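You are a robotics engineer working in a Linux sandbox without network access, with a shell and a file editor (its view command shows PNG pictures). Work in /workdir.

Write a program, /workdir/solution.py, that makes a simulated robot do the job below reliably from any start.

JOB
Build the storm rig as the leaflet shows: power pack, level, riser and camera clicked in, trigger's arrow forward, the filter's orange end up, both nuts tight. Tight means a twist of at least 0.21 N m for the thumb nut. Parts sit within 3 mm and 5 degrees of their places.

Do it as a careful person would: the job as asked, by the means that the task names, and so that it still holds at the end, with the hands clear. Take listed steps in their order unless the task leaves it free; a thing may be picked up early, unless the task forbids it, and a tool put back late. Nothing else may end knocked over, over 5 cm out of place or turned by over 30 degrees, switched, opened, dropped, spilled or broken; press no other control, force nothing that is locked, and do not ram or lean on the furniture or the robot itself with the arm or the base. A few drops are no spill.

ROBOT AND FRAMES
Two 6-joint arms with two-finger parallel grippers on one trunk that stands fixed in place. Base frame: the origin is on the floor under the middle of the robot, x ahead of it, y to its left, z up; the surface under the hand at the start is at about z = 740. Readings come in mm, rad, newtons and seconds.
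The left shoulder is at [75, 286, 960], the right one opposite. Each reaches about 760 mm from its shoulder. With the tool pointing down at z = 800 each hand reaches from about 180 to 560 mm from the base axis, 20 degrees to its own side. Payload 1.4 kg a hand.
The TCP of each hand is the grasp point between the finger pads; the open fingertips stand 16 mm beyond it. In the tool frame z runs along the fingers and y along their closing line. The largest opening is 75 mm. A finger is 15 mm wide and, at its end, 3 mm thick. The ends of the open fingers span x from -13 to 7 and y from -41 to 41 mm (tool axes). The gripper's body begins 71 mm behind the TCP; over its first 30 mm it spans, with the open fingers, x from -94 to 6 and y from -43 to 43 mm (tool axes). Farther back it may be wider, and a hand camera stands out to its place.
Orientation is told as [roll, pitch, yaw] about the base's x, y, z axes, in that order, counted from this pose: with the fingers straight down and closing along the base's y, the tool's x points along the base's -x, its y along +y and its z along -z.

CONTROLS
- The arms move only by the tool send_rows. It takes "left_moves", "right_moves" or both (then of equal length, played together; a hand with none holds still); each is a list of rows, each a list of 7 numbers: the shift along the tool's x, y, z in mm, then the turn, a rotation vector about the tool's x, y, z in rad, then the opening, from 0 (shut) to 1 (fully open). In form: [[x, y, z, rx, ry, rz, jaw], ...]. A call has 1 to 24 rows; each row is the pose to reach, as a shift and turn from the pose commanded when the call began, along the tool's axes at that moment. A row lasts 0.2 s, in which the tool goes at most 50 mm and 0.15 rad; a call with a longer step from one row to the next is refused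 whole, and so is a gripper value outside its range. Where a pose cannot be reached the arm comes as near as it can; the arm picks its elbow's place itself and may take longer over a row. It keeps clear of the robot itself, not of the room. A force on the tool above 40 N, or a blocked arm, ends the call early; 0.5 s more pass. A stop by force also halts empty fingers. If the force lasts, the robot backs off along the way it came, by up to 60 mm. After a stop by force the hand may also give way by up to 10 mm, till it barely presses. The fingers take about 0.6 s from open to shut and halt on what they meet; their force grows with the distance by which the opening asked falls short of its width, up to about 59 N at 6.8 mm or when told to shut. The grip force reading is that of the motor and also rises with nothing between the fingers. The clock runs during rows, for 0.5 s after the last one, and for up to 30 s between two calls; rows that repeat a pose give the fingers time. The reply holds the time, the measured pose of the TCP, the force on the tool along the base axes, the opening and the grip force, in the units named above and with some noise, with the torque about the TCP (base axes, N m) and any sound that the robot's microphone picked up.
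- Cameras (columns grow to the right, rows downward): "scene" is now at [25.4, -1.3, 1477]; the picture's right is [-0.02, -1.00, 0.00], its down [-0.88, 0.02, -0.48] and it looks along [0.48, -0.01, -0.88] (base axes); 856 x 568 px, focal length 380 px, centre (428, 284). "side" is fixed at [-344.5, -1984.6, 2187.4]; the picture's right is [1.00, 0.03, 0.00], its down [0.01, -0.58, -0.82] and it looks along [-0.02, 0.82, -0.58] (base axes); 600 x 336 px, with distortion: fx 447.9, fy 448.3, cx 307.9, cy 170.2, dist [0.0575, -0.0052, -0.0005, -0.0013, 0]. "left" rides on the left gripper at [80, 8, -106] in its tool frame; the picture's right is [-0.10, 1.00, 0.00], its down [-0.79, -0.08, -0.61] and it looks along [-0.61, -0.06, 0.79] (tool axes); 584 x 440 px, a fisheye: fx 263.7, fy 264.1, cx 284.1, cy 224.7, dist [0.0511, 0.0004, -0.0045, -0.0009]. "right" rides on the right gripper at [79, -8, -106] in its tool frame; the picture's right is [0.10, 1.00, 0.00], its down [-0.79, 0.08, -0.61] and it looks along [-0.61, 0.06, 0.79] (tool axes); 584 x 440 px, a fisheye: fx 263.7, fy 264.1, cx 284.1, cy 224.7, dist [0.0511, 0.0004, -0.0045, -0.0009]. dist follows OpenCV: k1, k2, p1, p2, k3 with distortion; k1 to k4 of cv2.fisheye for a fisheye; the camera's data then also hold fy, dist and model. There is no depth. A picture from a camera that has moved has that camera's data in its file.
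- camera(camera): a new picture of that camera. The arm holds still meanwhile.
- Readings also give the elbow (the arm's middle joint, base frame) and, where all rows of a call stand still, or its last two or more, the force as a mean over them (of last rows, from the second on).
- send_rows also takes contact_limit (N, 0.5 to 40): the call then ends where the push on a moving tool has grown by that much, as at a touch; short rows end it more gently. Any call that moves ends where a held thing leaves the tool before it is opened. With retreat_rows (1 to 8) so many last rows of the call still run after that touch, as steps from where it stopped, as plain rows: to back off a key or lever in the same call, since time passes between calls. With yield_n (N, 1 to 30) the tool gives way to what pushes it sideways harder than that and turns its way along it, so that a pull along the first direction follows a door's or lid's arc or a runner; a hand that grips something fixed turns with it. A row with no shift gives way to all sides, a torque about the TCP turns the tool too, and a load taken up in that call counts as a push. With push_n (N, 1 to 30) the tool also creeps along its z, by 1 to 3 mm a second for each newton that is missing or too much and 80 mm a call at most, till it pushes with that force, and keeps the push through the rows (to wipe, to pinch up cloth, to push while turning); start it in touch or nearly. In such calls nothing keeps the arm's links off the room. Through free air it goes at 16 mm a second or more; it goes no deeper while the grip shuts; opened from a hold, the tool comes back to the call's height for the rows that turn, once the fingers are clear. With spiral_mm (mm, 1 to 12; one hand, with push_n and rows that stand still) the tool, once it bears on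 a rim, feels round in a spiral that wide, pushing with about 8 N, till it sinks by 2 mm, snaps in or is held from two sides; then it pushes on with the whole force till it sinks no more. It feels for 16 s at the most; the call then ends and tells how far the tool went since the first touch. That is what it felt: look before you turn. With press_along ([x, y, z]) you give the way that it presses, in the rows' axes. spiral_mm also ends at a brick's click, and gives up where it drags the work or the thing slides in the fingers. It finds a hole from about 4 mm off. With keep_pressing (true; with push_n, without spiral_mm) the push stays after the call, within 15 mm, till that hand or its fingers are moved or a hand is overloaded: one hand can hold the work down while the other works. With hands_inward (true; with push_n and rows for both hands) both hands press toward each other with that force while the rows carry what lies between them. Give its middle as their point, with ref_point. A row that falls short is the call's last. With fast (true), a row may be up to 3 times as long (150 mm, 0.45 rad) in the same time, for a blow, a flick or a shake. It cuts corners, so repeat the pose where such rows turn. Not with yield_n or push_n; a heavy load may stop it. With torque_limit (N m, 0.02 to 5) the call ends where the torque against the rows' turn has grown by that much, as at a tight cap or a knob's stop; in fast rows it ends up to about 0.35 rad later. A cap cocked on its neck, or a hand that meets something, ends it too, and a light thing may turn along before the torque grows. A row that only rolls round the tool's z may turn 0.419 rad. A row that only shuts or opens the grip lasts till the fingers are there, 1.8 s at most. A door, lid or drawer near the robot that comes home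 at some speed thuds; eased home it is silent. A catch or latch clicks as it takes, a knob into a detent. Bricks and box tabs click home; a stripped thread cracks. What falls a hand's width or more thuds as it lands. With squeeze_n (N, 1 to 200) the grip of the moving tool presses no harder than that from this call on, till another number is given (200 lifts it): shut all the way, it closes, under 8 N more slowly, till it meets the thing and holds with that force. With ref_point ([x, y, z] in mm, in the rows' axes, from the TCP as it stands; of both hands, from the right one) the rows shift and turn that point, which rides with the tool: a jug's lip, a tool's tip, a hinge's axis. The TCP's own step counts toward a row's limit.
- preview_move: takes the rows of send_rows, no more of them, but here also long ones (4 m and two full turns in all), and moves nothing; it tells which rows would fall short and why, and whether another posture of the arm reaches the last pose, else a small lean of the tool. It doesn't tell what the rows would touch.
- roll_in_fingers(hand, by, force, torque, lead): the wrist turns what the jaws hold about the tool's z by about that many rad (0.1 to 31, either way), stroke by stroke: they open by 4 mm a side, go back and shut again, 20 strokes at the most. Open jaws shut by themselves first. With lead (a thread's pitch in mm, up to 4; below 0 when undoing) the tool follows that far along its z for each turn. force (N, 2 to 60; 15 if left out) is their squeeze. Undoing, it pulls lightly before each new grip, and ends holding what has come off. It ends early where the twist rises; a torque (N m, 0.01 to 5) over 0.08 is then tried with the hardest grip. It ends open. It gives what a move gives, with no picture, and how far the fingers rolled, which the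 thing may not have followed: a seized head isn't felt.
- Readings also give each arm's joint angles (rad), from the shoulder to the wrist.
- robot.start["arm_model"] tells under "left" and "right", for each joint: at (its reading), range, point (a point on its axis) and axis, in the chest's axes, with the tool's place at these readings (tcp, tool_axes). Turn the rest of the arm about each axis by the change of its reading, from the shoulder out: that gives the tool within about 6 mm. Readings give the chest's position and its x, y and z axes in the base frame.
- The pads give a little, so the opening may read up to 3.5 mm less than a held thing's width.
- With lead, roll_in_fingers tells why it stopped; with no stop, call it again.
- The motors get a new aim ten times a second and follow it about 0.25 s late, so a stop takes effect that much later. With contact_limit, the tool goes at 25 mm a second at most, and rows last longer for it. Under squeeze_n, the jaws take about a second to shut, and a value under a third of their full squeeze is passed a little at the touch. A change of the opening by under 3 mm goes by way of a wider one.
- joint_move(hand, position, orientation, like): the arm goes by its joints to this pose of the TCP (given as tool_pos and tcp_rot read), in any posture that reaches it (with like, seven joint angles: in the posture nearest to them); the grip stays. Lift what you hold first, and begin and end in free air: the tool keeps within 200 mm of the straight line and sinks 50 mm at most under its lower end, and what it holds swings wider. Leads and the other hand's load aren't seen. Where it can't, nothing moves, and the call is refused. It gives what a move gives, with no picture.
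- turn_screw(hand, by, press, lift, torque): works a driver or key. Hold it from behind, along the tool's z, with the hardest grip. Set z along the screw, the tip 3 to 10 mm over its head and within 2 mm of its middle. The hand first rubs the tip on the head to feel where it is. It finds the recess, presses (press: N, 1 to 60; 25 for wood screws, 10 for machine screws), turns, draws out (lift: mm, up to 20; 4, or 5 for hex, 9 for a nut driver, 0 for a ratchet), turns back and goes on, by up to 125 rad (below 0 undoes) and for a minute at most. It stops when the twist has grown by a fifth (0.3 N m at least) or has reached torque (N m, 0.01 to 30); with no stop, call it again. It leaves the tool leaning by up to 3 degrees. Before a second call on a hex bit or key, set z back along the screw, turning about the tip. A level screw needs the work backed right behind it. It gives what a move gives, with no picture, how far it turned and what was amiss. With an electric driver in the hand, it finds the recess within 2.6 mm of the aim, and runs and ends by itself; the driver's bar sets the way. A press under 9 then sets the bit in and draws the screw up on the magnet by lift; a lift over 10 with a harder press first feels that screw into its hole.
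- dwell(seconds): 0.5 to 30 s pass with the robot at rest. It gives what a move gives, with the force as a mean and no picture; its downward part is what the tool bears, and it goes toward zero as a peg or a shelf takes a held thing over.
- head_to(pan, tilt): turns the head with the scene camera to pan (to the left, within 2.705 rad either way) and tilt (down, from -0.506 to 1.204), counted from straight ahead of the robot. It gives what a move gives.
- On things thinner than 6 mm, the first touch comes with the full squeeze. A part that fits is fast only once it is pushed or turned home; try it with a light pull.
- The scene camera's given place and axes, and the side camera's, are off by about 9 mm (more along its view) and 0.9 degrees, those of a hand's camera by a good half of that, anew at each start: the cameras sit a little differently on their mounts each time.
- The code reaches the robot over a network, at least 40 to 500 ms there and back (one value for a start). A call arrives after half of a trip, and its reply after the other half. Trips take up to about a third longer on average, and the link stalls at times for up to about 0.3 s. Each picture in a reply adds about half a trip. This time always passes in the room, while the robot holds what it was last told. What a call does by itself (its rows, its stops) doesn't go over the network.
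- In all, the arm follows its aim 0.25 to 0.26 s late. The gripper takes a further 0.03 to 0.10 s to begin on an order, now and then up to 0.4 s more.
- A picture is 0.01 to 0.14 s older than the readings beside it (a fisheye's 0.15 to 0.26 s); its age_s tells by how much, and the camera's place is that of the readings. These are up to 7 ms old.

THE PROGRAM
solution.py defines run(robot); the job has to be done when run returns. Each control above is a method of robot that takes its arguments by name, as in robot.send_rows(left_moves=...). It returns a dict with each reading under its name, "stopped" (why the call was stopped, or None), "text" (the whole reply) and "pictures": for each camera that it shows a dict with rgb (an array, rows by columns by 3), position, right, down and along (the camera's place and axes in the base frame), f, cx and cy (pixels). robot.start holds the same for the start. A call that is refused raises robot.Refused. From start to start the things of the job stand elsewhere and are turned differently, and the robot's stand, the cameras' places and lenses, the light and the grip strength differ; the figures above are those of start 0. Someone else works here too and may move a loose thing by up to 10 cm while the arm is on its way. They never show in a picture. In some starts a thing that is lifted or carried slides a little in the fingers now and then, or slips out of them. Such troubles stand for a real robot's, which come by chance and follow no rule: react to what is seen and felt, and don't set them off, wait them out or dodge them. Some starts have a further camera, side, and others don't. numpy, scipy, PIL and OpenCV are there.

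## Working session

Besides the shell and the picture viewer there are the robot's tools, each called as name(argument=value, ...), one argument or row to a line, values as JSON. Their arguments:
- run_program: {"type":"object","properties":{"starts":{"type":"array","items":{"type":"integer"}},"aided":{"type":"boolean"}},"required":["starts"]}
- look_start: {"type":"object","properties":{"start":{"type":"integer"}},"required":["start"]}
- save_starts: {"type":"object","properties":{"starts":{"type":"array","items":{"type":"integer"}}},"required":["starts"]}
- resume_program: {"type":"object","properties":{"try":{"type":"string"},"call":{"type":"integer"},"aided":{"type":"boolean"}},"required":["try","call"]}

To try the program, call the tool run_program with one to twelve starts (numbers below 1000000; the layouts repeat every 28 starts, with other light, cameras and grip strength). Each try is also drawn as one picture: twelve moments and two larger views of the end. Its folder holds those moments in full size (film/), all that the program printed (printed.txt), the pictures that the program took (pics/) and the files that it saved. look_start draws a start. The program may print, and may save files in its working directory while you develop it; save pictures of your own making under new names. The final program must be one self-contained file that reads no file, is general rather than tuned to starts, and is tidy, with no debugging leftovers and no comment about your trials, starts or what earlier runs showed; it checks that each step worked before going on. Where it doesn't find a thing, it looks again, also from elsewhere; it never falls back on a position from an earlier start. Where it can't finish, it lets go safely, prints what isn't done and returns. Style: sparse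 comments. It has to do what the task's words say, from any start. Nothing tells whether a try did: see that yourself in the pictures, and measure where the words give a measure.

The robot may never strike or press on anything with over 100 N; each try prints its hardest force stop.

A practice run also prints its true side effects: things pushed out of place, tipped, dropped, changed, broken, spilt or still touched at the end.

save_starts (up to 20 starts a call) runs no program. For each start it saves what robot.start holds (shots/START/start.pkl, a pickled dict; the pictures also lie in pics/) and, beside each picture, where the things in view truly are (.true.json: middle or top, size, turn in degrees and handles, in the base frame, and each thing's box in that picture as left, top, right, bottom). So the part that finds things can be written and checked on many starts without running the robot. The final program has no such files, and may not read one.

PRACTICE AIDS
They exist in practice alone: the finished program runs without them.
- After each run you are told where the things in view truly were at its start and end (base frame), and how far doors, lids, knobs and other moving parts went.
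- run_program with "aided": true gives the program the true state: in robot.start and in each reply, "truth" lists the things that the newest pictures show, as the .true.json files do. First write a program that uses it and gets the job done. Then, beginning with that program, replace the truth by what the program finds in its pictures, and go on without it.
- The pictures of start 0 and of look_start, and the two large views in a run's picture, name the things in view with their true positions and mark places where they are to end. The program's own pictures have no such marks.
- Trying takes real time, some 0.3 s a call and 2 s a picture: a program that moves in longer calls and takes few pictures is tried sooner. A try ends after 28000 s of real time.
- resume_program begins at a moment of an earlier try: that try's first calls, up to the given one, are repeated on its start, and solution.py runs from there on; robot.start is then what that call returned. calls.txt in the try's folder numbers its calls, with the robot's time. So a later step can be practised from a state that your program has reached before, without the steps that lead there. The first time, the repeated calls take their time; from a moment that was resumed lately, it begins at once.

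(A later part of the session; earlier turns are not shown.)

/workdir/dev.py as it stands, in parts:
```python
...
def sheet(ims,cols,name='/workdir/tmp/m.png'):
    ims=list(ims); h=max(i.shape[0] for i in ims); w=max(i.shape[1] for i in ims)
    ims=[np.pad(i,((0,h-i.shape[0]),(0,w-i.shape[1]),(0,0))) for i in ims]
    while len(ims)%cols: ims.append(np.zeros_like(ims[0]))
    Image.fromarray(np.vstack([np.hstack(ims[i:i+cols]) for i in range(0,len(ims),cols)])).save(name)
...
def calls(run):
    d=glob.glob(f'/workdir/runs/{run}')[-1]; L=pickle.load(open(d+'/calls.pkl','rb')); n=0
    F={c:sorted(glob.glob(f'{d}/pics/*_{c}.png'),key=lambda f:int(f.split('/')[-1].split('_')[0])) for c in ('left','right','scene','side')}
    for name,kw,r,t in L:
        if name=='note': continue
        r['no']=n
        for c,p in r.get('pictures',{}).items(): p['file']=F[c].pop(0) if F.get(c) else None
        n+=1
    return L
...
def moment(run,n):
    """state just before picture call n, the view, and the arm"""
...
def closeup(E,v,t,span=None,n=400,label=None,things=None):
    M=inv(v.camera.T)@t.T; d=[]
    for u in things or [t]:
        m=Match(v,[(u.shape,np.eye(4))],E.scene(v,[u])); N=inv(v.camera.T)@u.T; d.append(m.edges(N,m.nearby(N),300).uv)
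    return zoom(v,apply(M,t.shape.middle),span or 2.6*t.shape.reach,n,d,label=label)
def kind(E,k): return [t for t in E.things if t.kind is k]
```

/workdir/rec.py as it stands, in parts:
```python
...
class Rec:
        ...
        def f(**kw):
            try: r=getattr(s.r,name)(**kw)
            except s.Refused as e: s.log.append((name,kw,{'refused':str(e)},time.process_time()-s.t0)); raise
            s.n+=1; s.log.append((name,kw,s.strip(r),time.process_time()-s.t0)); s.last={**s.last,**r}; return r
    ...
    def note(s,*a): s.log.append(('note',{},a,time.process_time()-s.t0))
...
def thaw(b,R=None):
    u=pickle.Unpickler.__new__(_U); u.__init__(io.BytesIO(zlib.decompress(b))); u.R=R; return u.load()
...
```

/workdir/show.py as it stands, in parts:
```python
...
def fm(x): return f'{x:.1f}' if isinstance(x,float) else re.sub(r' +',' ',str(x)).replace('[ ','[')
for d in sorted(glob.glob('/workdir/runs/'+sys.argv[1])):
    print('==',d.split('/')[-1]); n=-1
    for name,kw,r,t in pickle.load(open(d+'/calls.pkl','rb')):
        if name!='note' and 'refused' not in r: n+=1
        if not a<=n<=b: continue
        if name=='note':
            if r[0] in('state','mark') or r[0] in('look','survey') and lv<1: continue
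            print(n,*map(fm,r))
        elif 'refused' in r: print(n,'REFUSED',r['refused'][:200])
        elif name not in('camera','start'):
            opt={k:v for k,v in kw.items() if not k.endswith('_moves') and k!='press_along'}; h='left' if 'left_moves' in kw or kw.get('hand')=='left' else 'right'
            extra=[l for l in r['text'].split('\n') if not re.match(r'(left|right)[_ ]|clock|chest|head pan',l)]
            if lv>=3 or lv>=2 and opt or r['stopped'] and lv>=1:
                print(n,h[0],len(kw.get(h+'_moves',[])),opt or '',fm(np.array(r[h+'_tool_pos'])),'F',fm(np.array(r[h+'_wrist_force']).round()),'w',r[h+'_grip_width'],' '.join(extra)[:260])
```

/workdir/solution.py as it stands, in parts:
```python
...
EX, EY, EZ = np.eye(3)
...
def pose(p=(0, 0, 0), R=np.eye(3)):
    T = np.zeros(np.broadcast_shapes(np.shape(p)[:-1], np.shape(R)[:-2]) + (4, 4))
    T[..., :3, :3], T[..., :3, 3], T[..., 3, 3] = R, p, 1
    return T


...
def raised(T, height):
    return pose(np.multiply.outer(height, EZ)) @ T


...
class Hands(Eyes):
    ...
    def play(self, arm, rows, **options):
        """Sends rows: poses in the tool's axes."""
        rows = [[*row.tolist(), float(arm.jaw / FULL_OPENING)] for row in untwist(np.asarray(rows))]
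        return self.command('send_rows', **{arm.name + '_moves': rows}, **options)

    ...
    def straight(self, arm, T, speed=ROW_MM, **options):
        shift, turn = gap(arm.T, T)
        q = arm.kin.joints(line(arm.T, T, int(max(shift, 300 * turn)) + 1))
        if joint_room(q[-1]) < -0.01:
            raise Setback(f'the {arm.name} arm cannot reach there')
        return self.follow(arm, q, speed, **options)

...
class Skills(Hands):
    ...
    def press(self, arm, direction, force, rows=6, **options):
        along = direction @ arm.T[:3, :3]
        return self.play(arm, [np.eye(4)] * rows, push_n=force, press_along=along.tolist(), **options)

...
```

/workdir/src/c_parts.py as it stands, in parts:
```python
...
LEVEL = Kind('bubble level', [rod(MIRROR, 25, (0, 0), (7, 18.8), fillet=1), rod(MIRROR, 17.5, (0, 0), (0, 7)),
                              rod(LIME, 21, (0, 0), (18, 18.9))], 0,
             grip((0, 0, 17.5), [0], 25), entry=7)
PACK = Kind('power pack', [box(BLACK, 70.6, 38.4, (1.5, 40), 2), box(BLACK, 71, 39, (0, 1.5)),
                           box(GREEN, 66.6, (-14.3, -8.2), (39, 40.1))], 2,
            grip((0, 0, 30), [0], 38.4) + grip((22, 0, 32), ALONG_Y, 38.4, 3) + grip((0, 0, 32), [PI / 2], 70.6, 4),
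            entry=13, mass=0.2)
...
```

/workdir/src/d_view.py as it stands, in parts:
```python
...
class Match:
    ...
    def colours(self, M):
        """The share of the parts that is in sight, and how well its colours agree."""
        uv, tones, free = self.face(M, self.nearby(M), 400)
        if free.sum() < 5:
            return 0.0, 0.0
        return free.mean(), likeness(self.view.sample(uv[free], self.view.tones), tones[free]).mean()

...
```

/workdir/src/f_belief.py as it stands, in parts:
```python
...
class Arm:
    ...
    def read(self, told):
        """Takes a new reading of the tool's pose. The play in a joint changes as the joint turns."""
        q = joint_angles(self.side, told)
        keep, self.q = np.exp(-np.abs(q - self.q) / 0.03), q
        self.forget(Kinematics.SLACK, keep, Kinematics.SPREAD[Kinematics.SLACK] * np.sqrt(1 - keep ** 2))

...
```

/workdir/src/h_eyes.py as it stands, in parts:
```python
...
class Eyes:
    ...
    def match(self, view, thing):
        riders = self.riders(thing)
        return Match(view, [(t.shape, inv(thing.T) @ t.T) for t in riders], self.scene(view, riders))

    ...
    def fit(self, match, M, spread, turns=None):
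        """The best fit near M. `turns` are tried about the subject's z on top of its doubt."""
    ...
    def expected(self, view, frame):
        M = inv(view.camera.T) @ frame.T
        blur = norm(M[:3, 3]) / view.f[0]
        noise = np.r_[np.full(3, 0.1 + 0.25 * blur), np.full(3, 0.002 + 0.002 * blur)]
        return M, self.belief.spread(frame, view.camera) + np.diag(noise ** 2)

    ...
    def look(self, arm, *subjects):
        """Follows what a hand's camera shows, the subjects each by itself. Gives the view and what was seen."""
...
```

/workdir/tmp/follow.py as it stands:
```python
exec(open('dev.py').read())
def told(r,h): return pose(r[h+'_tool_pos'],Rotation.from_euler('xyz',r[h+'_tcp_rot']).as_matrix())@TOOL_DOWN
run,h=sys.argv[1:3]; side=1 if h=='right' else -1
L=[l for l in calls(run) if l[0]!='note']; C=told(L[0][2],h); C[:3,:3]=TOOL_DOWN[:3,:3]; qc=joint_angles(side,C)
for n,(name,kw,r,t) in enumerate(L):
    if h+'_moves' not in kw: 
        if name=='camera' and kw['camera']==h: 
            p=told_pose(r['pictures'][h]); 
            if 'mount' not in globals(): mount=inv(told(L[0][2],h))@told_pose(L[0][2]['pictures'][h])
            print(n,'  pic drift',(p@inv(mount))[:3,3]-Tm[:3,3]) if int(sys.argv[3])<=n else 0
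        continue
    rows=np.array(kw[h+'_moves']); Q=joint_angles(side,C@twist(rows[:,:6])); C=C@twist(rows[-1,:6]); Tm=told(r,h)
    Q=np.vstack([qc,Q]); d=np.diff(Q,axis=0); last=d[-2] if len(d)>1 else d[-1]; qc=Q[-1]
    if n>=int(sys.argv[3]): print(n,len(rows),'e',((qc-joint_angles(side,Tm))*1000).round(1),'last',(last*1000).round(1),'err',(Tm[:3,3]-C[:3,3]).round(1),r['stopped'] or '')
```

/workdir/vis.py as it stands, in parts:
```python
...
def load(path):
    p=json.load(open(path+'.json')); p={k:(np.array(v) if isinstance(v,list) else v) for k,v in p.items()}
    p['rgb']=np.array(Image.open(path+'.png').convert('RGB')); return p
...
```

run_program(
  starts=[1,4,5],
  aided=true,
)

```text
start 1: the program ran to its end; ended at 204 s after 78 calls; force stops 0; side effects: rig level is still touched; picture: runs/016_start1/film.png
truly, at the start (base frame, mm): ground plate middle [353.0, -58.0, 760.0], turned -91.0 degrees; lightning trigger middle [566.0, -385.0, 755.0], turned 86.0 degrees; filter holder middle [254.0, -511.0, 781.0], turned -28.0 degrees; square dark filter middle [364.0, -480.0, 782.0], turned -90.0 degrees; tall graduated filter middle [405.0, -480.0, 795.0], turned -90.0 degrees; round weight middle [325.0, 385.0, 748.0], turned -135.0 degrees; round weight middle [584.0, 238.0, 748.0], turned -103.0 degrees; roof post middle [455.0, 320.0, 847.0], turned -90.0 degrees; roof post middle [455.0, 250.0, 847.0], turned -90.0 degrees; rain roof middle [295.0, 212.0, 752.0], turned 158.0 degrees; camera riser middle [219.0, -316.0, 766.0], turned 125.0 degrees; power pack middle [489.0, -217.0, 760.0], turned -119.0 degrees; bubble level middle [494.0, -5.0, 750.0], turned -119.0 degrees; silver camera middle [360.0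, -301.0, 788.0], turned -91.0 degrees; thumb nut middle [200.0, 56.0, 747.0], turned -87.0 degrees; thumb nut middle [294.0, -447.0, 747.0], turned -77.0 degrees
truly, at the end (base frame, mm): ground plate middle [325.0, -100.0, 760.0], turned -74.0 degrees; lightning trigger middle [566.0, -385.0, 755.0], turned 86.0 degrees; filter holder middle [254.0, -511.0, 781.0], turned -28.0 degrees; square dark filter middle [364.0, -480.0, 782.0], turned -90.0 degrees; tall graduated filter middle [405.0, -480.0, 795.0], turned -90.0 degrees; round weight middle [325.0, 385.0, 748.0], turned -135.0 degrees; round weight middle [584.0, 238.0, 748.0], turned -103.0 degrees; roof post middle [455.0, 320.0, 847.0], turned -90.0 degrees; roof post middle [455.0, 250.0, 847.0], turned -90.0 degrees; rain roof middle [295.0, 212.0, 752.0], turned 158.0 degrees; camera riser middle [219.0, -316.0, 766.0], turned 125.0 degrees; power pack middle [489.0, -217.0, 760.0], turned -119.0 degrees; bubble level middle [282.0, -198.0, 769.0], turned -22.0 degrees; silver camera middle [360.0, -301.0, 788.0], turned -91.0 degrees; thumb nut middle [200.0, 56.0, 747.0], turned -87.0 degrees; thumb nut middle [294.0, -447.0, 747.0], turned -77.0 degrees
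cpu 47 calls 78 [('CRASH', ('the bubble level did not go home',))]

start 4: the program ran to its end; ended at 316 s after 130 calls; force stops 0; side effects: rig level is still touched; picture: runs/016_start4/film.png
truly, at the start (base frame, mm): ground plate middle [421.0, -38.0, 760.0], turned -91.0 degrees; lightning trigger middle [536.0, -469.0, 755.0], turned -86.0 degrees; filter holder middle [293.0, -495.0, 781.0], turned 84.0 degrees; square dark filter middle [414.0, -430.0, 782.0], turned -90.0 degrees; tall graduated filter middle [455.0, -430.0, 795.0], turned -90.0 degrees; round weight middle [642.0, 254.0, 748.0], turned 2.0 degrees; round weight middle [598.0, 72.0, 748.0], turned 15.0 degrees; roof post middle [505.0, 370.0, 847.0], turned -90.0 degrees; roof post middle [505.0, 300.0, 847.0], turned -90.0 degrees; rain roof middle [345.0, 228.0, 752.0], turned -162.0 degrees; camera riser middle [365.0, -282.0, 766.0], turned 7.0 degrees; power pack middle [594.0, -152.0, 760.0], turned -178.0 degrees; bubble level middle [265.0, -35.0, 750.0], turned 102.0 degrees; silver camera middle [495.0, -298.0, 788.0], turned -71.0 degrees; thumb nut middle [259.0, 22.0, 747.0], turned -121.0 degrees; thumb nut middle [585.0, -39.0, 747.0], turned -63.0 degrees
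truly, at the end (base frame, mm): ground plate middle [312.0, -25.0, 760.0], turned -91.0 degrees; lightning trigger middle [536.0, -469.0, 755.0], turned -86.0 degrees; filter holder middle [293.0, -495.0, 781.0], turned 84.0 degrees; square dark filter middle [414.0, -430.0, 782.0], turned -90.0 degrees; tall graduated filter middle [455.0, -430.0, 795.0], turned -90.0 degrees; round weight middle [642.0, 254.0, 748.0], turned 2.0 degrees; round weight middle [598.0, 72.0, 748.0], turned 15.0 degrees; roof post middle [505.0, 370.0, 847.0], turned -90.0 degrees; roof post middle [505.0, 300.0, 847.0], turned -90.0 degrees; rain roof middle [345.0, 228.0, 752.0], turned -162.0 degrees; camera riser middle [365.0, -282.0, 766.0], turned 7.0 degrees; power pack middle [594.0, -152.0, 760.0], turned -178.0 degrees; bubble level middle [245.0, -112.0, 774.0], turned -3.0 degrees; silver camera middle [495.0, -298.0, 788.0], turned -71.0 degrees; thumb nut middle [293.0, 453.0, 747.0], turned -102.0 degrees; thumb nut middle [585.0, -39.0, 747.0], turned -63.0 degrees
cpu 69 calls 130 [('CRASH', ('the bubble level does not show in the hand',))]

start 5: the program ran to its end; ended at 291 s after 135 calls; force stops 0; side effects: rig weight1 is still touched; picture: runs/016_start5/film.png
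truly, at the start (base frame, mm): ground plate middle [454.0, -249.0, 760.0], turned -95.0 degrees; lightning trigger middle [308.0, -651.0, 755.0], turned -29.0 degrees; filter holder middle [272.0, -530.0, 781.0], turned 121.0 degrees; square dark filter middle [414.0, -630.0, 782.0], turned -90.0 degrees; tall graduated filter middle [455.0, -630.0, 795.0], turned -90.0 degrees; round weight middle [608.0, 113.0, 748.0], turned -40.0 degrees; round weight middle [624.0, -55.0, 748.0], turned -34.0 degrees; roof post middle [505.0, 170.0, 847.0], turned -90.0 degrees; roof post middle [505.0, 100.0, 847.0], turned -90.0 degrees; rain roof middle [353.0, 130.0, 752.0], turned 62.0 degrees; camera riser middle [378.0, -461.0, 766.0], turned -130.0 degrees; power pack middle [277.0, -224.0, 760.0], turned 174.0 degrees; bubble level middle [247.0, -675.0, 750.0], turned -88.0 degrees; silver camera middle [516.0, -485.0, 788.0], turned 61.0 degrees; thumb nut middle [249.0, -162.0, 747.0], turned -153.0 degrees; thumb nut middle [302.0, -348.0, 747.0], turned 137.0 degrees
truly, at the end (base frame, mm): ground plate middle [412.0, -208.0, 760.0], turned -91.0 degrees; lightning trigger middle [308.0, -651.0, 755.0], turned -29.0 degrees; filter holder middle [272.0, -530.0, 781.0], turned 121.0 degrees; square dark filter middle [414.0, -630.0, 782.0], turned -90.0 degrees; tall graduated filter middle [455.0, -630.0, 795.0], turned -90.0 degrees; round weight middle [608.0, 113.0, 748.0], turned -40.0 degrees; round weight middle [518.0, -35.0, 766.0], turned 16.0 degrees; roof post middle [505.0, 170.0, 847.0], turned -90.0 degrees; roof post middle [505.0, 100.0, 847.0], turned -90.0 degrees; rain roof middle [353.0, 130.0, 752.0], turned 62.0 degrees; camera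 riser middle [378.0, -461.0, 766.0], turned -130.0 degrees; power pack middle [470.0, -209.0, 770.0], turned -91.0 degrees; bubble level middle [347.0, -295.0, 760.0], turned 74.0 degrees; silver camera middle [516.0, -485.0, 788.0], turned 61.0 degrees; thumb nut middle [249.0, -162.0, 747.0], turned -153.0 degrees; thumb nut middle [302.0, -348.0, 747.0], turned 137.0 degrees
cpu 58 calls 135 [('CRASH', ('there is no room for the hand at the round weight',))]
```

```bash
cd /workdir && python show.py '016_start1' 2 44 | cut -c1-330;  python show.py '016_start4' 2 112 | cut -c1-330; python show.py '016_start5' 2 64 | cut -c1-330
```

```text
== 016_start1
44 look plat0.82/0 came0.65/1 pack0.87/1 nut0.84/2
44 step 0 bubble level right 20.0 1.7 False
46 look pack0.83/14 weig0.95/9 leve0.76/4
49 look pack0.89/13 leve0.75/12 weig0.94/8
50 r 6 {'contact_limit': 14} [494.2 -3.1 767.4] F [-3. -2. 1.] w 42.7 
51 r 3 {'contact_limit': 14} [496.4 -1.8 766.6] F [-2. -1. 0.] w 42.7 
52 r 3 {'contact_limit': 14} [495.4 -1.4 765.6] F [-0. -1. 1.] w 42.7 
56 look plat0.86/1 came0.72/4 ?roof0.34/2 pack0.71/0 leve0.62/2
58 look came0.64/5 plat0.83/1 ?roof0.40/5 nut0.84/1 !leve0.44/1
63 look came0.63/3 plat0.86/2 ?roof0.29/3 nut0.81/0 !leve0.43/0
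63 PRINT Setback: the bubble level does not show in the hand.
66 look came0.78/3 plat0.83/1 rise0.73/3 leve0.64/0
69 look came0.74/4 plat0.82/1 rise0.64/2 leve0.53/0
71 look came0.74/1 plat0.80/1 rise0.65/2 leve0.51/0
71 aimed [-0.3 0.6 9.2]
74 r 6 {'contact_limit': 6} [289.4 -195.1 778.8] F [1. -1. 0.] w 23.5 stopped in row 2 (right hand): the force on the tool changed by as much as was asked; the commanded pose now lies on the row's line, as far along as the tool got
74 lowered [-0. 0.3 7.8]
75 r 6 {'push_n': 10, 'spiral_mm': 3} [287.8 -195.2 774.6] F [2. -3. 12.] w 23.5 the right tool went since the first touch: [-0.2, 0.1, 0.2]
75 spiral [0. -0.9 3.5]
76 r 8 {'push_n': 20} [287.7 -195.4 774.2] F [1. -2. 20.] w 23.5 
76 pressed [0.2 -1. 3.1]
77 look came0.69/2 plat0.79/1 rise0.66/2 leve0.59/0
77 seen [1.1 0.1 3.7]
78 PRINT Setback: the bubble level did not go home.
78 CRASH ('the bubble level did not go home',)
== 016_start4
112 l 6 {'contact_limit': 14} [424. 457.8 765.8] F [-2. -0. 0.] w 42.9 
113 l 3 {'contact_limit': 14} [423.2 458.5 762. ] F [2. 1. -0.] w 42.9 
114 l 3 {'contact_limit': 14} [426.1 459.1 764.7] F [0. -0. 0.] w 42.9 
115 l 3 {'contact_limit': 14} [424.2 458.1 764.4] F [-2. -1. 0.] w 42.9 
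120 look plat0.89/5 roof0.70/2 came0.68/2 rise0.74/0 stan0.67/1 hold0.85/1 filt0.91/1 filt0.74/2 leve0.47/3
125 look plat0.84/3 roof0.71/2 came0.67/3 rise0.78/1 stan0.79/2 hold0.94/1 filt0.95/1 filt0.82/0 !leve0.35/0
125 PRINT Setback: the bubble level does not show in the hand.
127 look plat0.86/1 roof0.71/1 came0.66/2 rise0.79/0 stan0.76/1 hold0.85/1 filt0.90/0 filt0.77/0 leve0.49/0
130 look plat0.85/1 roof0.73/1 came0.62/0 rise0.80/1 stan0.78/1 hold0.89/0 filt0.91/0 filt0.79/0 ?leve0.20/0
130 PRINT Setback: the bubble level does not show in the hand.
130 CRASH ('the bubble level does not show in the hand',)
== 016_start5
67 look plat0.89/6 roof0.89/2 came0.71/3 pack0.70/4 rise0.75/1 stan0.73/1 nut0.86/4 nut0.86/1 leve0.49/1
72 look plat0.87/1 roof0.90/0 pack0.68/5 came0.69/1 rise0.75/0 stan0.74/1 nut0.87/2 nut0.85/0 leve0.47/0
72 aimed [0. -0. 9.3]
73 r 6 {'contact_limit': 6} [348.1 -296.5 772.6] F [-2. 0. 2.] w 23.5 stopped in row 6 (right hand): the force on the tool changed by as much as was asked; the commanded pose now lies on the row's line, as far along as the tool got
73 lowered [0.1 0.8 -0.3]
74 r 8 {'push_n': 20} [347.8 -296.8 770.5] F [2. 0. 20.] w 23.5 
74 pressed [0.5 0.3 -2.2]
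75 look plat0.89/3 roof0.91/0 pack0.68/7 came0.69/1 rise0.76/0 stan0.71/1 nut0.83/1 nut0.90/0 leve0.49/1
75 seen [0.2 0.7 -1.3]
78 look plat0.85/1 roof0.89/0 came0.76/2 pack0.75/2 rise0.72/1 stan0.74/2 nut0.87/0 nut0.81/0 filt0.88/0 filt0.84/0 leve0.78/2
78 step 1 power pack right 0.0 0.3 False
80 look plat0.93/1 roof0.87/3 !pack0.00/0 came0.72/0 hold0.90/1 rise0.78/0 nut0.95/1 nut0.84/0 FOUND pack 66mm 3deg
80 PRINT Setback: the power pack stands otherwise than expected.
82 survey plat0.92/1 roof0.99/2 leaf0.88/11 rise0.78/2 nut0.93/3 nut0.79/1 trig0.89/1 stan0.77/1 came0.87/2 stan0.89/2 pack0.71/2 weig0.95/3 weig0.95/1 hold0.89/2
82 step 1 power pack right 0.0 0.3 False
84 look plat0.86/0 roof0.80/0 pack0.87/1 hold0.89/3 rise0.84/1 nut0.95/0 nut0.93/0
86 look plat0.82/1 roof0.76/1 pack0.83/2 came0.74/1 hold0.90/2 rise0.78/1 nut0.95/1 nut0.90/0
87 r 7 {'contact_limit': 14} [256.8 -288.9 776. ] F [1. -1. 2.] w 56.4 
88 r 3 {'contact_limit': 14} [256.1 -288.9 774.4] F [0. -0. 1.] w 56.4 
89 r 3 {'contact_limit': 14} [256.2 -288.8 774.4] F [-1. 0. 1.] w 56.4 
90 r 3 {'contact_limit': 14} [258.7 -287.4 774.6] F [-0. -0. 0.] w 56.4 
94 look plat0.79/2 weig0.91/2 nut0.71/2 nut0.90/1 pack0.67/3
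97 look plat0.75/1 weig0.94/1 nut0.91/1 pack0.49/1
102 look plat0.73/2 weig0.93/1 nut0.92/1 pack0.53/0
102 aimed [-0.9 -0.3 14.4]
105 r 8 {'contact_limit': 6} [471.2 -199.1 790.3] F [-0. 0. -2.] w 38.3 
105 lowered [-0.2 1. 1.4]
106 r 8 {'push_n': 20} [471. -200. 785.1] F [-3. -1. 20.] w 38.3 
106 pressed [0.9 0.7 -3.6]
107 look plat0.73/15 weig0.96/3 nut0.83/0 pack0.75/3
107 seen [-0.5 0.5 -0.4]
110 look plat0.77/4 weig0.95/1 nut0.66/2 nut0.93/0 pack0.79/4
110 step 2 round weight right 30.0 2.9 False
112 look stan0.74/5 weig0.88/1 weig0.93/3 post0.86/1
115 look stan0.72/1 weig0.84/4 weig0.93/1 post0.88/0
116 r 7 {'contact_limit': 14} [620.5 -46. 768. ] F [-5. -2. 1.] w 68.3 
117 r 3 {'contact_limit': 14} [620.9 -46. 765.7] F [1. 1. 0.] w 68.3 
118 r 3 {'contact_limit': 14} [620.5 -45. 765.8] F [4. 2. 3.] w 68.3 
119 r 3 {'contact_limit': 14} [622.4 -45.6 768. ] F [-5. -2. 1.] w 68.3 
123 r 20  [465.4 -107. 824.3] F [0. -1. -1.] w 0.0 stopped in row 19 (right hand): the held thing left the tool; the commanded pose is now the measured one
123 PRINT Setback: the right arm was stopped on its way.
125 survey plat0.89/1 roof0.99/2 leaf0.89/12 rise0.77/1 nut0.93/3 nut0.79/1 trig0.91/1 stan0.77/1 came0.87/2 stan0.88/2 weig0.96/1 hold0.89/2 +weig
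125 step 2 round weight right 20.0 2.3 False
128 look plat0.74/3 roof0.86/2 stan0.71/1 weig0.92/2 weig0.93/3
130 look plat0.77/3 roof0.93/3 weig0.89/3 weig0.94/3
131 r 7 {'contact_limit': 14} [516.3 -27. 763.3] F [-1. -0. 1.] w 68.0 
132 r 3 {'contact_limit': 14} [515.9 -25.9 763.3] F [3. 0. 1.] w 67.8 
135 PRINT Setback: there is no room for the hand at the round weight.
135 CRASH ('there is no room for the hand at the round weight',)
```

```bash
cd /workdir && python - <<'EOF'
exec(open('/workdir/dev.py').read())
L=[l for l in calls('016_start5') if l[0]!='note']
print(L[74][2].keys()); print(L[74][2]['text'])
for run in ('016_start5','016_start1'):
  for l in calls(run):
    if l[0]!='note' and any(w in l[2].get('text','') for w in ('sound','click','thud','heard')): print(run,l[2]['no'],[x for x in l[2]['text'].split('\n') if any(w in x for w in ('sound','click','thud','heard'))])
print([u for u in L[78][2]['truth'] if u['name'] in('bubble level','ground plate')])
EOF
python tmp/follow.py 016_start4 left 108 | head -20; python tmp/follow.py 016_start5 right 84 | head -26
```

```text
dict_keys(['stopped', 'text', 'clock', 'left_tool_pos', 'left_tcp_rot', 'left_wrist_force', 'left_mean force', 'left_ft_torque', 'left_grip_width', 'left_gripper_force', 'left_joint angles', 'left_elbow', 'right_tool_pos', 'right_tcp_rot', 'right_wrist_force', 'right_mean force', 'right_ft_torque', 'right_grip_width', 'right_gripper_force', 'right_joint angles', 'right_elbow', "right joints allow a turn about the tool's z of", 'chest position', 'chest axes', 'head pan, tilt', 'truth', 'pictures', 'no'])
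clock: 173.3
left_tool_pos: [75.5, 532.5, 1004.3]
left_tcp_rot: [-0.004, -0.141, 1.506]
left_wrist_force: [0.3, -2.2, -0.3]
left_mean force: [0.07, -0.75, -0.61]
left_ft_torque: [0.01, 0.01, 0.03]
left_grip_width: 50.2
left_gripper_force: 0.0
left_joint angles: [-1.506, -0.106, 0.0, 1.815, 1.292, 1.567, 0.0]
left_elbow: [59.0, 292.0, 1222.0]
right_tool_pos: [347.8, -296.8, 770.5]
right_tcp_rot: [-0.026, -0.066, 0.01]
right_wrist_force: [2.0, 0.5, 20.3]
right_mean force: [1.08, 0.58, 18.75]
right_ft_torque: [-0.15, 0.12, -0.02]
right_grip_width: 23.5
right_gripper_force: 51.1
right_joint angles: [0.024, 0.475, 0.0, 2.14, 0.461, 1.597, 0.014]
right_elbow: [201.0, -297.0, 1194.9]
right joints allow a turn about the tool's z of: [2.094, -2.094]
chest position: [-0.3, 0.2, 960.0]
chest axes: [[1.0, 0.0, 0.0002], [0.0, 1.0, -0.0002], [-0.0002, 0.0002, 1.0]]
head pan, tilt: [-0.41, 1.124]
[{'name': 'ground plate', 'centre': [412.0, -208.0, 760.0], 'size': [250.0, 170.0, 41.0], 'yaw': -91.0, 'tilt': 0, 'foot_top_z': [740.0, 781.0]}, {'name': 'bubble level', 'centre': [347.0, -295.0, 760.0], 'size': [25.0, 25.0, 19.0], 'yaw': 74.0, 'tilt': 0, 'foot_top_z': [750.0, 769.0]}]
108   pic drift [ 0.22 -0.15 -0.12]
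109 4 e [ -5.2  13.2  26.9 -50.6   6.6   0.2] last [0. 0. 0. 0. 0. 0.] err [ 0.2 -3.3 12.3] 
110 5 e [ -4.6  17.3  17.  -44.1   5.3   1.7] last [0. 0. 0. 0. 0. 0.] err [-0.3 -2.9 11.6] 
111   pic drift [-0.05 -0.1  -0.63]
112 6 e [ -6.1  20.7  15.8 -50.8   0.3  -6.9] last [0. 0. 0. 0. 0. 0.] err [-1.1 -3.3 13.1] 
113 3 e [ -5.4  23.2   1.4 -36.   -2.4   1.5] last [0. 0. 0. 0. 0. 0.] err [-2.4 -2.6 10.9] 
114 3 e [ -3.7  23.    5.7 -32.8  -2.2   1.9] last [0. 0. 0. 0. 0. 0.] err [-0.5 -1.3 11.4] 
115 3 e [ -2.2  22.1   8.7 -36.4  -0.4   3.7] last [0. 0. 0. 0. 0. 0.] err [-0.6 -0.9 11.7] 
116 1 e [ -5.3  25.1   1.5 -28.5  -2.8   2.8] last [0. 0. 0. 0. 0. 0.] err [-0.4 -1.7 11.3] 
117 5 e [ -5.1  14.1  10.2 -33.7  -2.3   2.7] last [0. 0. 0. 0. 0. 0.] err [-1.  -2.   8.9] 
118 13 e [ -8.2  -2.9  53.  -61.5   1.8  -1.6] last [ 90.1  64.  -33.2 -27.3 -16.1  94.7] err [-3.6 -2.  12.8] 
119 13 e [ -7.   26.3  16.1 -44.4   1.2   5.5] last [0. 0. 0. 0. 0. 0.] err [-3.7 -0.  16.3] 
120   pic drift [ 0.33 -0.09 -0.27]
121 5 e [ -5.4  26.3   6.9 -36.6  13.9   7.4] last [0. 0. 0. 0. 0. 0.] err [-5.1 -0.3 14.4] 
122 3 e [ -5.6  23.4  13.6 -38.7  12.7   1.1] last [0. 0. 0. 0. 0. 0.] err [-4.5 -1.4 14.5] 
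123 3 e [ -5.3  26.1   0.7 -30.5  12.2   2.2] last [0. 0. 0. 0. 0. 0.] err [-5.1  0.1 12.7] 
124 3 e [ -5.5  26.4   0.1 -29.6  12.1   2.8] last [0. 0. 0. 0. 0. 0.] err [-5.2  0.1 12.7] 
125   pic drift [ 0.27 -0.08 -0.34]
126 4 e [ -6.1  19.6  10.  -34.7  10.7   1.6] last [0. 0. 0. 0. 0. 0.] err [-5.1 -0.2 12. ] 
127   pic drift [ 0.07 -0.3  -0.32]
84   pic drift [ 0.04  0.2  -0.01]
85 6 e [ -6.5 -22.7 -35.4  97.9   8.7  -0.9] last [0. 0. 0. 0. 0. 0.] err [  5.3   3.  -12.9] 
86   pic drift [ 0.33  0.17 -0.14]
87 7 e [ -3.9 -34.4 -22.7  92.3   9.2  -2.6] last [0. 0. 0. 0. 0. 0.] err [  6.2   2.6 -12.3] 
88 3 e [ -1.2 -31.8 -30.4 100.4   8.1  -2.1] last [0. 0. 0. 0. 0. 0.] err [  5.2   1.9 -13. ] 
89 3 e [  1.  -28.3 -38.  107.5   7.1  -1.9] last [0. 0. 0. 0. 0. 0.] err [  4.2   1.3 -13.6] 
90 3 e [ -5.2 -32.2 -34.2 109.9   3.   -4.3] last [0. 0. 0. 0. 0. 0.] err [  5.8   2.  -14. ] 
91 1 e [ -5.6 -30.4 -36.3 112.    1.6  -5.7] last [0. 0. 0. 0. 0. 0.] err [  5.7   1.9 -14. ] 
92 5 e [ -6.6 -32.  -42.4 120.2   2.4  -5.6] last [0. 0. 0. 0. 0. 0.] err [  6.    2.2 -16.2] 
93 23 e [ -3.8  11.1 -33.1  63.5  -5.   -6.1] last [0. 0. 0. 0. 0. 0.] err [ 5.   2.7 -3.4] 
94   pic drift [-0.56  0.27 -0.06]
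95 5 e [ -2.5   8.  -30.7  61.5  -3.4  -1.2] last [0. 0. 0. 0. 0. 0.] err [ 4.8  2.3 -4. ] 
96 3 e [ -2.3   8.2 -32.   62.2  -3.2   2.9] last [0. 0. 0. 0. 0. 0.] err [ 4.8  2.2 -4.2] 
97   pic drift [-0.99  0.22  0.14]
98 3 e [ -3.9   7.8 -28.7  57.9  -0.    1.8] last [0. 0. 0. 0. 0. 0.] err [ 4.4  3.4 -3.7] 
99 3 e [ -1.6   3.  -23.8  56.3   1.7   0.3] last [0. 0. 0. 0. 0. 0.] err [ 5.   2.9 -4.7] 
100 3 e [ -4.8   1.6 -35.5  67.3  -4.1  -3.4] last [0. 0. 0. 0. 0. 0.] err [ 3.2  2.7 -7.6] 
101 3 e [ -5.4   1.  -36.8  70.8  -7.1  -6.5] last [0. 0. 0. 0. 0. 0.] err [ 3.6  2.6 -8. ] 
102   pic drift [-0.7   0.43  0.2 ]
103 3 e [ -3.4   3.1 -38.8  71.7  -5.3  -5.7] last [0. 0. 0. 0. 0. 0.] err [ 3.6  2.  -7.7] 
104 3 e [ -2.6   4.8 -40.4  74.8  -5.2  -6.1] last [0. 0. 0. 0. 0. 0.] err [ 4.   1.9 -7.4] 
105 8 e [ -1.6   3.9 -25.3  62.   -4.5  -6.5] last [0. 0. 0. 0. 0. 0.] err [ 5.8  2.2 -4.3] 
106 8 e [ -0.5  -9.9 -24.1  68.4  -6.6  -7.5] last [0. 0. 0. 0. 0. 0.] err [ 5.6  1.3 -9.5] 
107   pic drift [-0.72 -0.01  0.07]
108 1 e [ -1.7 -23.9 -37.6 100.2 -10.   -3.3] last [0. 0. 0. 0. 0. 0.] err [  6.    1.3 -18. ] 
109 7 e [ -1.4 -11.4 -72.2 121.7 -10.2  -1. ] last [0. 0. 0. 0. 0. 0.] err [  4.5   0.5 -21.7] 
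```

```bash
cd /workdir && cat > tmp/a.py <<'EOF'
exec(open('dev.py').read())
ims=[]
for run,n in (('016_start1',63),('016_start1',71),('016_start1',77),('016_start4',125),('016_start4',130),('016_start5',72),('016_start5',75),('016_start5',78)):
    E,arm,r=moment(run,n); t=kind(E,LEVEL)[0]; v,seen=E.look(arm,t); m=E.match(v,t); f=E.fit(m,*E.expected(v,t))
    ims.append(closeup(E,v,t,60,label=f'{n} {f.merit:.2f} c{m.colours(f.M)[1]:.2f}',things=[t,E.plate]))
for run,n in (('016_start5',94),('016_start5',97),('016_start5',102),('016_start5',107)):
    E,arm,r=moment(run,n); t=kind(E,PACK)[0]; v,seen=E.look(arm,t); m=E.match(v,t); f=E.fit(m,*E.expected(v,t))
    ims.append(closeup(E,v,t,120,label=f'{n} {f.merit:.2f} c{m.colours(f.M)[1]:.2f}',things=[t,E.plate]))
sheet(ims,4)
EOF
python tmp/a.py
```

```text
(no output)
```

View /workdir/tmp/m.png

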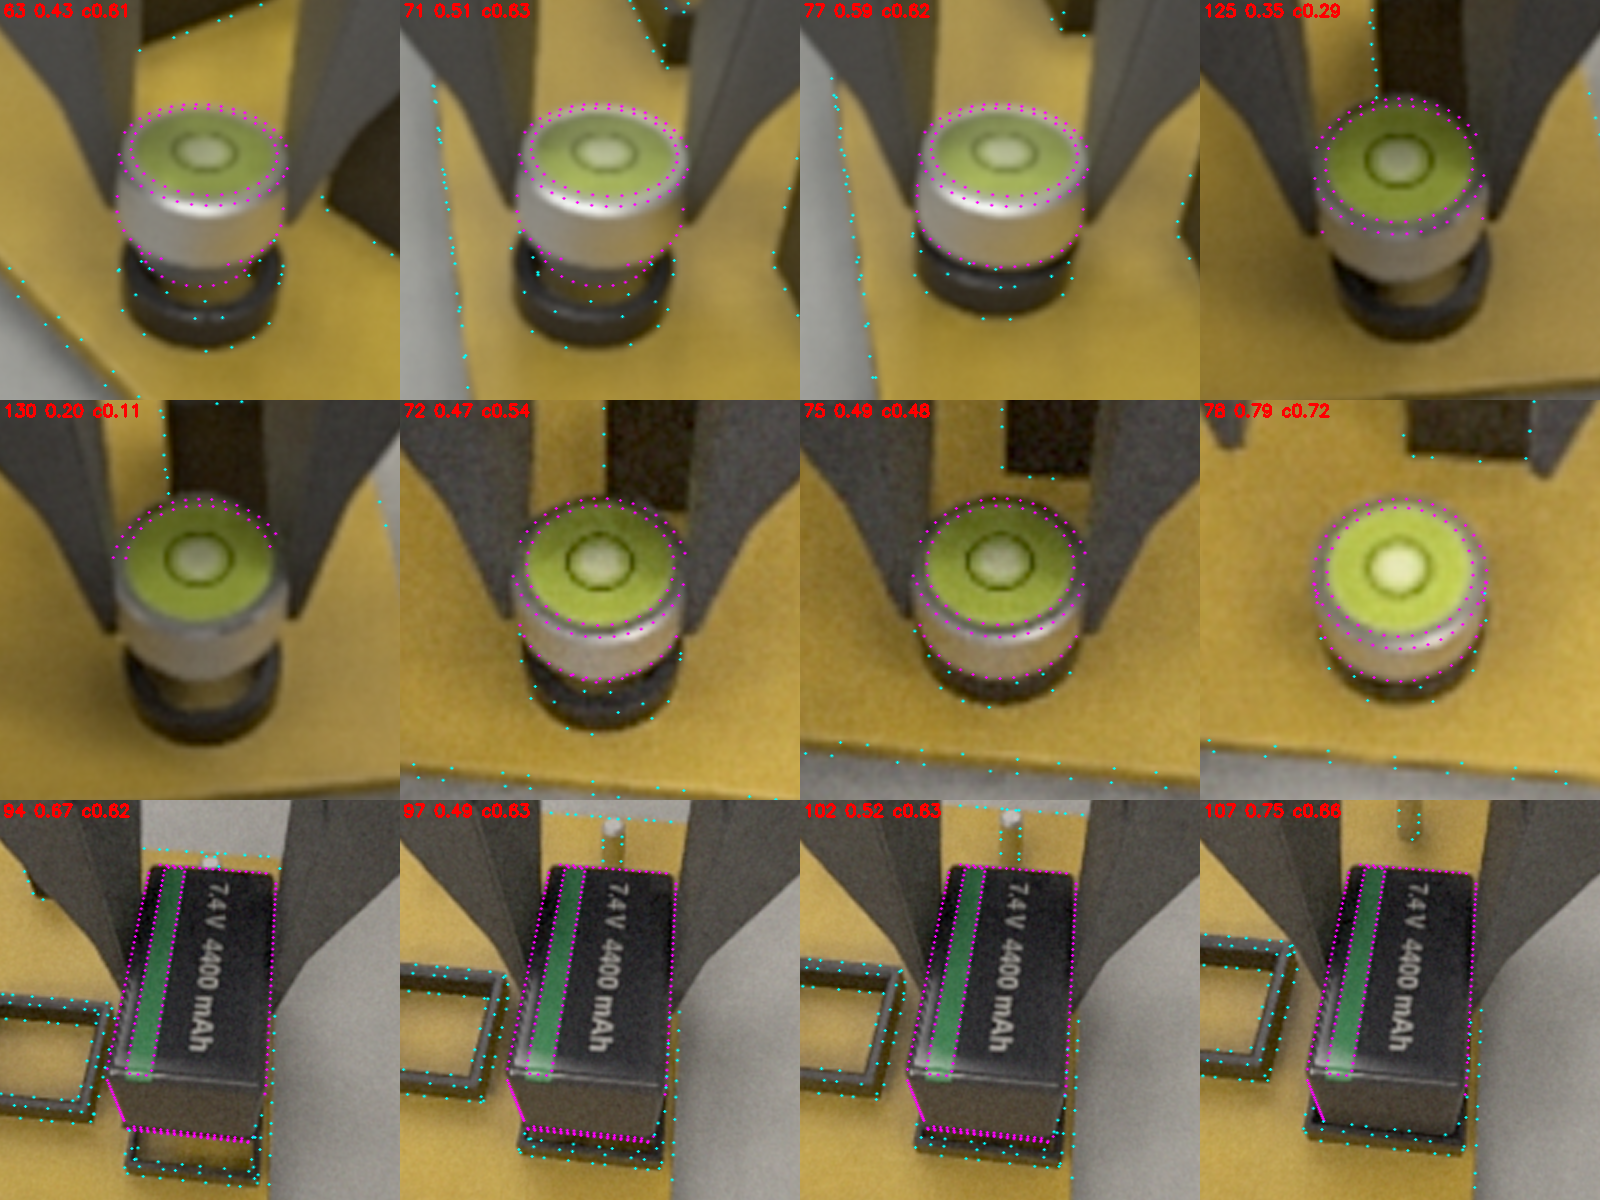

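```bash
cd /workdir && cat > mkres.py <<'EOF'
"""python mkres.py RUN CALL devfile : state saved right after CALL (a mark or a picture follows) is embedded as STATE"""
import sys,glob,pickle,base64
run,call=sys.argv[1],int(sys.argv[2]); n=-1; best=None
L=pickle.load(open(glob.glob(f'runs/{run}')[-1]+'/calls.pkl','rb'))
n=L[0][2].get('offset',0)-1
for name,kw,r,t in L:
    if name!='note' and 'refused' not in r: n+=1
    if name=='note' and r[0] in('state','mark') and n==call and best is None: best=r[-1]
assert best
s=''.join(open(f).read() for f in sorted(glob.glob('src/*.py'))).rstrip()+'\n'+open('rec.py').read()
s+=f"STATE={base64.b64encode(best)!r}\ndef resumed(R):\n    R.n={call}; R.log[0][2]['offset']={call}; E=thaw(base64.b64decode(STATE),R); return E\n"
open('solution.py','w').write(s+open(sys.argv[3]).read())
EOF
sed -i "s/print('==',d.split('\/')\[-1\]); n=-1/print('==',d.split('\/')[-1]); L=pickle.load(open(d+'\/calls.pkl','rb')); n=L[0][2].get('offset',0)-1/; s/for name,kw,r,t in pickle.load(open(d+'\/calls.pkl','rb')):/for name,kw,r,t in L:/" show.py
sed -i "s/L=pickle.load(open(d+'\/calls.pkl','rb')); n=0/L=pickle.load(open(d+'\/calls.pkl','rb')); n=L[0][2].get('offset',0)/" dev.py
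cat > tmp/x_t.py <<'EOF'
def main(R):
    E=resumed(R); arm=E.arms[1]
    def tr(): R.camera(camera='right'); R.note('truth',[(u['centre'],u['foot_top_z']) for u in R.last['truth'] if u['name']=='bubble level'])
    E.press(arm,-EZ,30,10); tr()
    E.straight(arm,raised(arm.T,-6),2); E.straight(arm,raised(arm.T,-5),2); tr()
    for k in range(7): E.play(arm,[pose((0,0,-5))]*3)
    tr()
EOF
python mkres.py 016_start5 74 tmp/x_t.py
```

```text
(no output)
```

resume_program(
  try="016_start5",
  call=74,
  aided=true,
)

```text
start 5: the program ran to its end; ended at 190 s after 13 calls; force stops 1, the hardest at 42 N; side effects: rig level is still touched; picture: runs/017_start5/film.png
truly, at the start (base frame, mm): ground plate middle [454.0, -249.0, 760.0], turned -95.0 degrees; lightning trigger middle [308.0, -651.0, 755.0], turned -29.0 degrees; filter holder middle [272.0, -530.0, 781.0], turned 121.0 degrees; square dark filter middle [414.0, -630.0, 782.0], turned -90.0 degrees; tall graduated filter middle [455.0, -630.0, 795.0], turned -90.0 degrees; round weight middle [608.0, 113.0, 748.0], turned -40.0 degrees; round weight middle [624.0, -55.0, 748.0], turned -34.0 degrees; roof post middle [505.0, 170.0, 847.0], turned -90.0 degrees; roof post middle [505.0, 100.0, 847.0], turned -90.0 degrees; rain roof middle [353.0, 130.0, 752.0], turned 62.0 degrees; camera riser middle [378.0, -461.0, 766.0], turned -130.0 degrees; power pack middle [277.0, -224.0, 760.0], turned 174.0 degrees; bubble level middle [247.0, -675.0, 750.0], turned -88.0 degrees; silver camera middle [516.0, -485.0, 788.0], turned 61.0 degrees; thumb nut middle [249.0, -162.0, 747.0], turned -153.0 degrees; thumb nut middle [302.0, -348.0, 747.0], turned 137.0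 degrees
truly, at the end (base frame, mm): ground plate middle [412.0, -208.0, 760.0], turned -91.0 degrees; lightning trigger middle [308.0, -651.0, 755.0], turned -29.0 degrees; filter holder middle [272.0, -530.0, 781.0], turned 121.0 degrees; square dark filter middle [414.0, -630.0, 782.0], turned -90.0 degrees; tall graduated filter middle [455.0, -630.0, 795.0], turned -90.0 degrees; round weight middle [608.0, 113.0, 748.0], turned -40.0 degrees; round weight middle [624.0, -55.0, 748.0], turned -34.0 degrees; roof post middle [505.0, 170.0, 847.0], turned -90.0 degrees; roof post middle [505.0, 100.0, 847.0], turned -90.0 degrees; rain roof middle [353.0, 130.0, 752.0], turned 62.0 degrees; camera riser middle [378.0, -461.0, 766.0], turned -130.0 degrees; power pack middle [277.0, -224.0, 760.0], turned 174.0 degrees; bubble level middle [336.0, -295.0, 782.0], turned 73.0 degrees; silver camera middle [516.0, -485.0, 788.0], turned 61.0 degrees; thumb nut middle [249.0, -162.0, 747.0], turned -153.0 degrees; thumb nut middle [302.0, -348.0, 747.0], turned 137.0 degrees
cpu 0 calls 87 [('truth', [([336.0, -295.0, 782.0], [772.0, 792.0])])]
```

```bash
cd /workdir && ls runs | tail -2; python show.py '017*' 3 | cut -c1-300
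```

```text
016_start5
017_start5
== 017_start5
75 r 10 {'push_n': 30} [344.9 -296.9 768.4] F [1. 1. 29.] w 23.5 
76 truth [([346.0, -295.0, 760.0], [750.0, 770.0])]
77 r 6  [347.3 -296.8 770.7] F [1. 1. 19.] w 23.5 stops so far: 1, the hardest at 42 N stopped in row 4 (right hand): the force on the tool passed its limit at 42 N (the readings are from after the stop); the commanded pose is now the measured one
78 r 7  [344.9 -296.7 768.9] F [2. 1. 28.] w 23.5 stops so far: 1, the hardest at 42 N
79 truth [([346.0, -295.0, 760.0], [750.0, 769.0])]
80 r 3  [347.2 -296.6 770.5] F [4. 0. 19.] w 23.5 stops so far: 1, the hardest at 42 N
81 r 3  [347.4 -296.7 771.7] F [2. 1. 8.] w 23.5 stops so far: 1, the hardest at 42 N
82 r 3  [347. -296.5 773.9] F [3. 0. -2.] w 23.5 stops so far: 1, the hardest at 42 N
83 r 3  [341.5 -297.1 780.4] F [2. 1. -1.] w 23.5 stops so far: 1, the hardest at 42 N
84 r 3  [340.3 -296.4 785.8] F [2. -0. -0.] w 23.5 stops so far: 1, the hardest at 42 N
85 r 3  [339.4 -296.6 790. ] F [1. 0. -1.] w 23.5 stops so far: 1, the hardest at 42 N
86 r 3  [338.3 -296.3 794.7] F [-0. -0. -1.] w 23.5 stops so far: 1, the hardest at 42 N
87 truth [([336.0, -295.0, 782.0], [772.0, 792.0])]
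```

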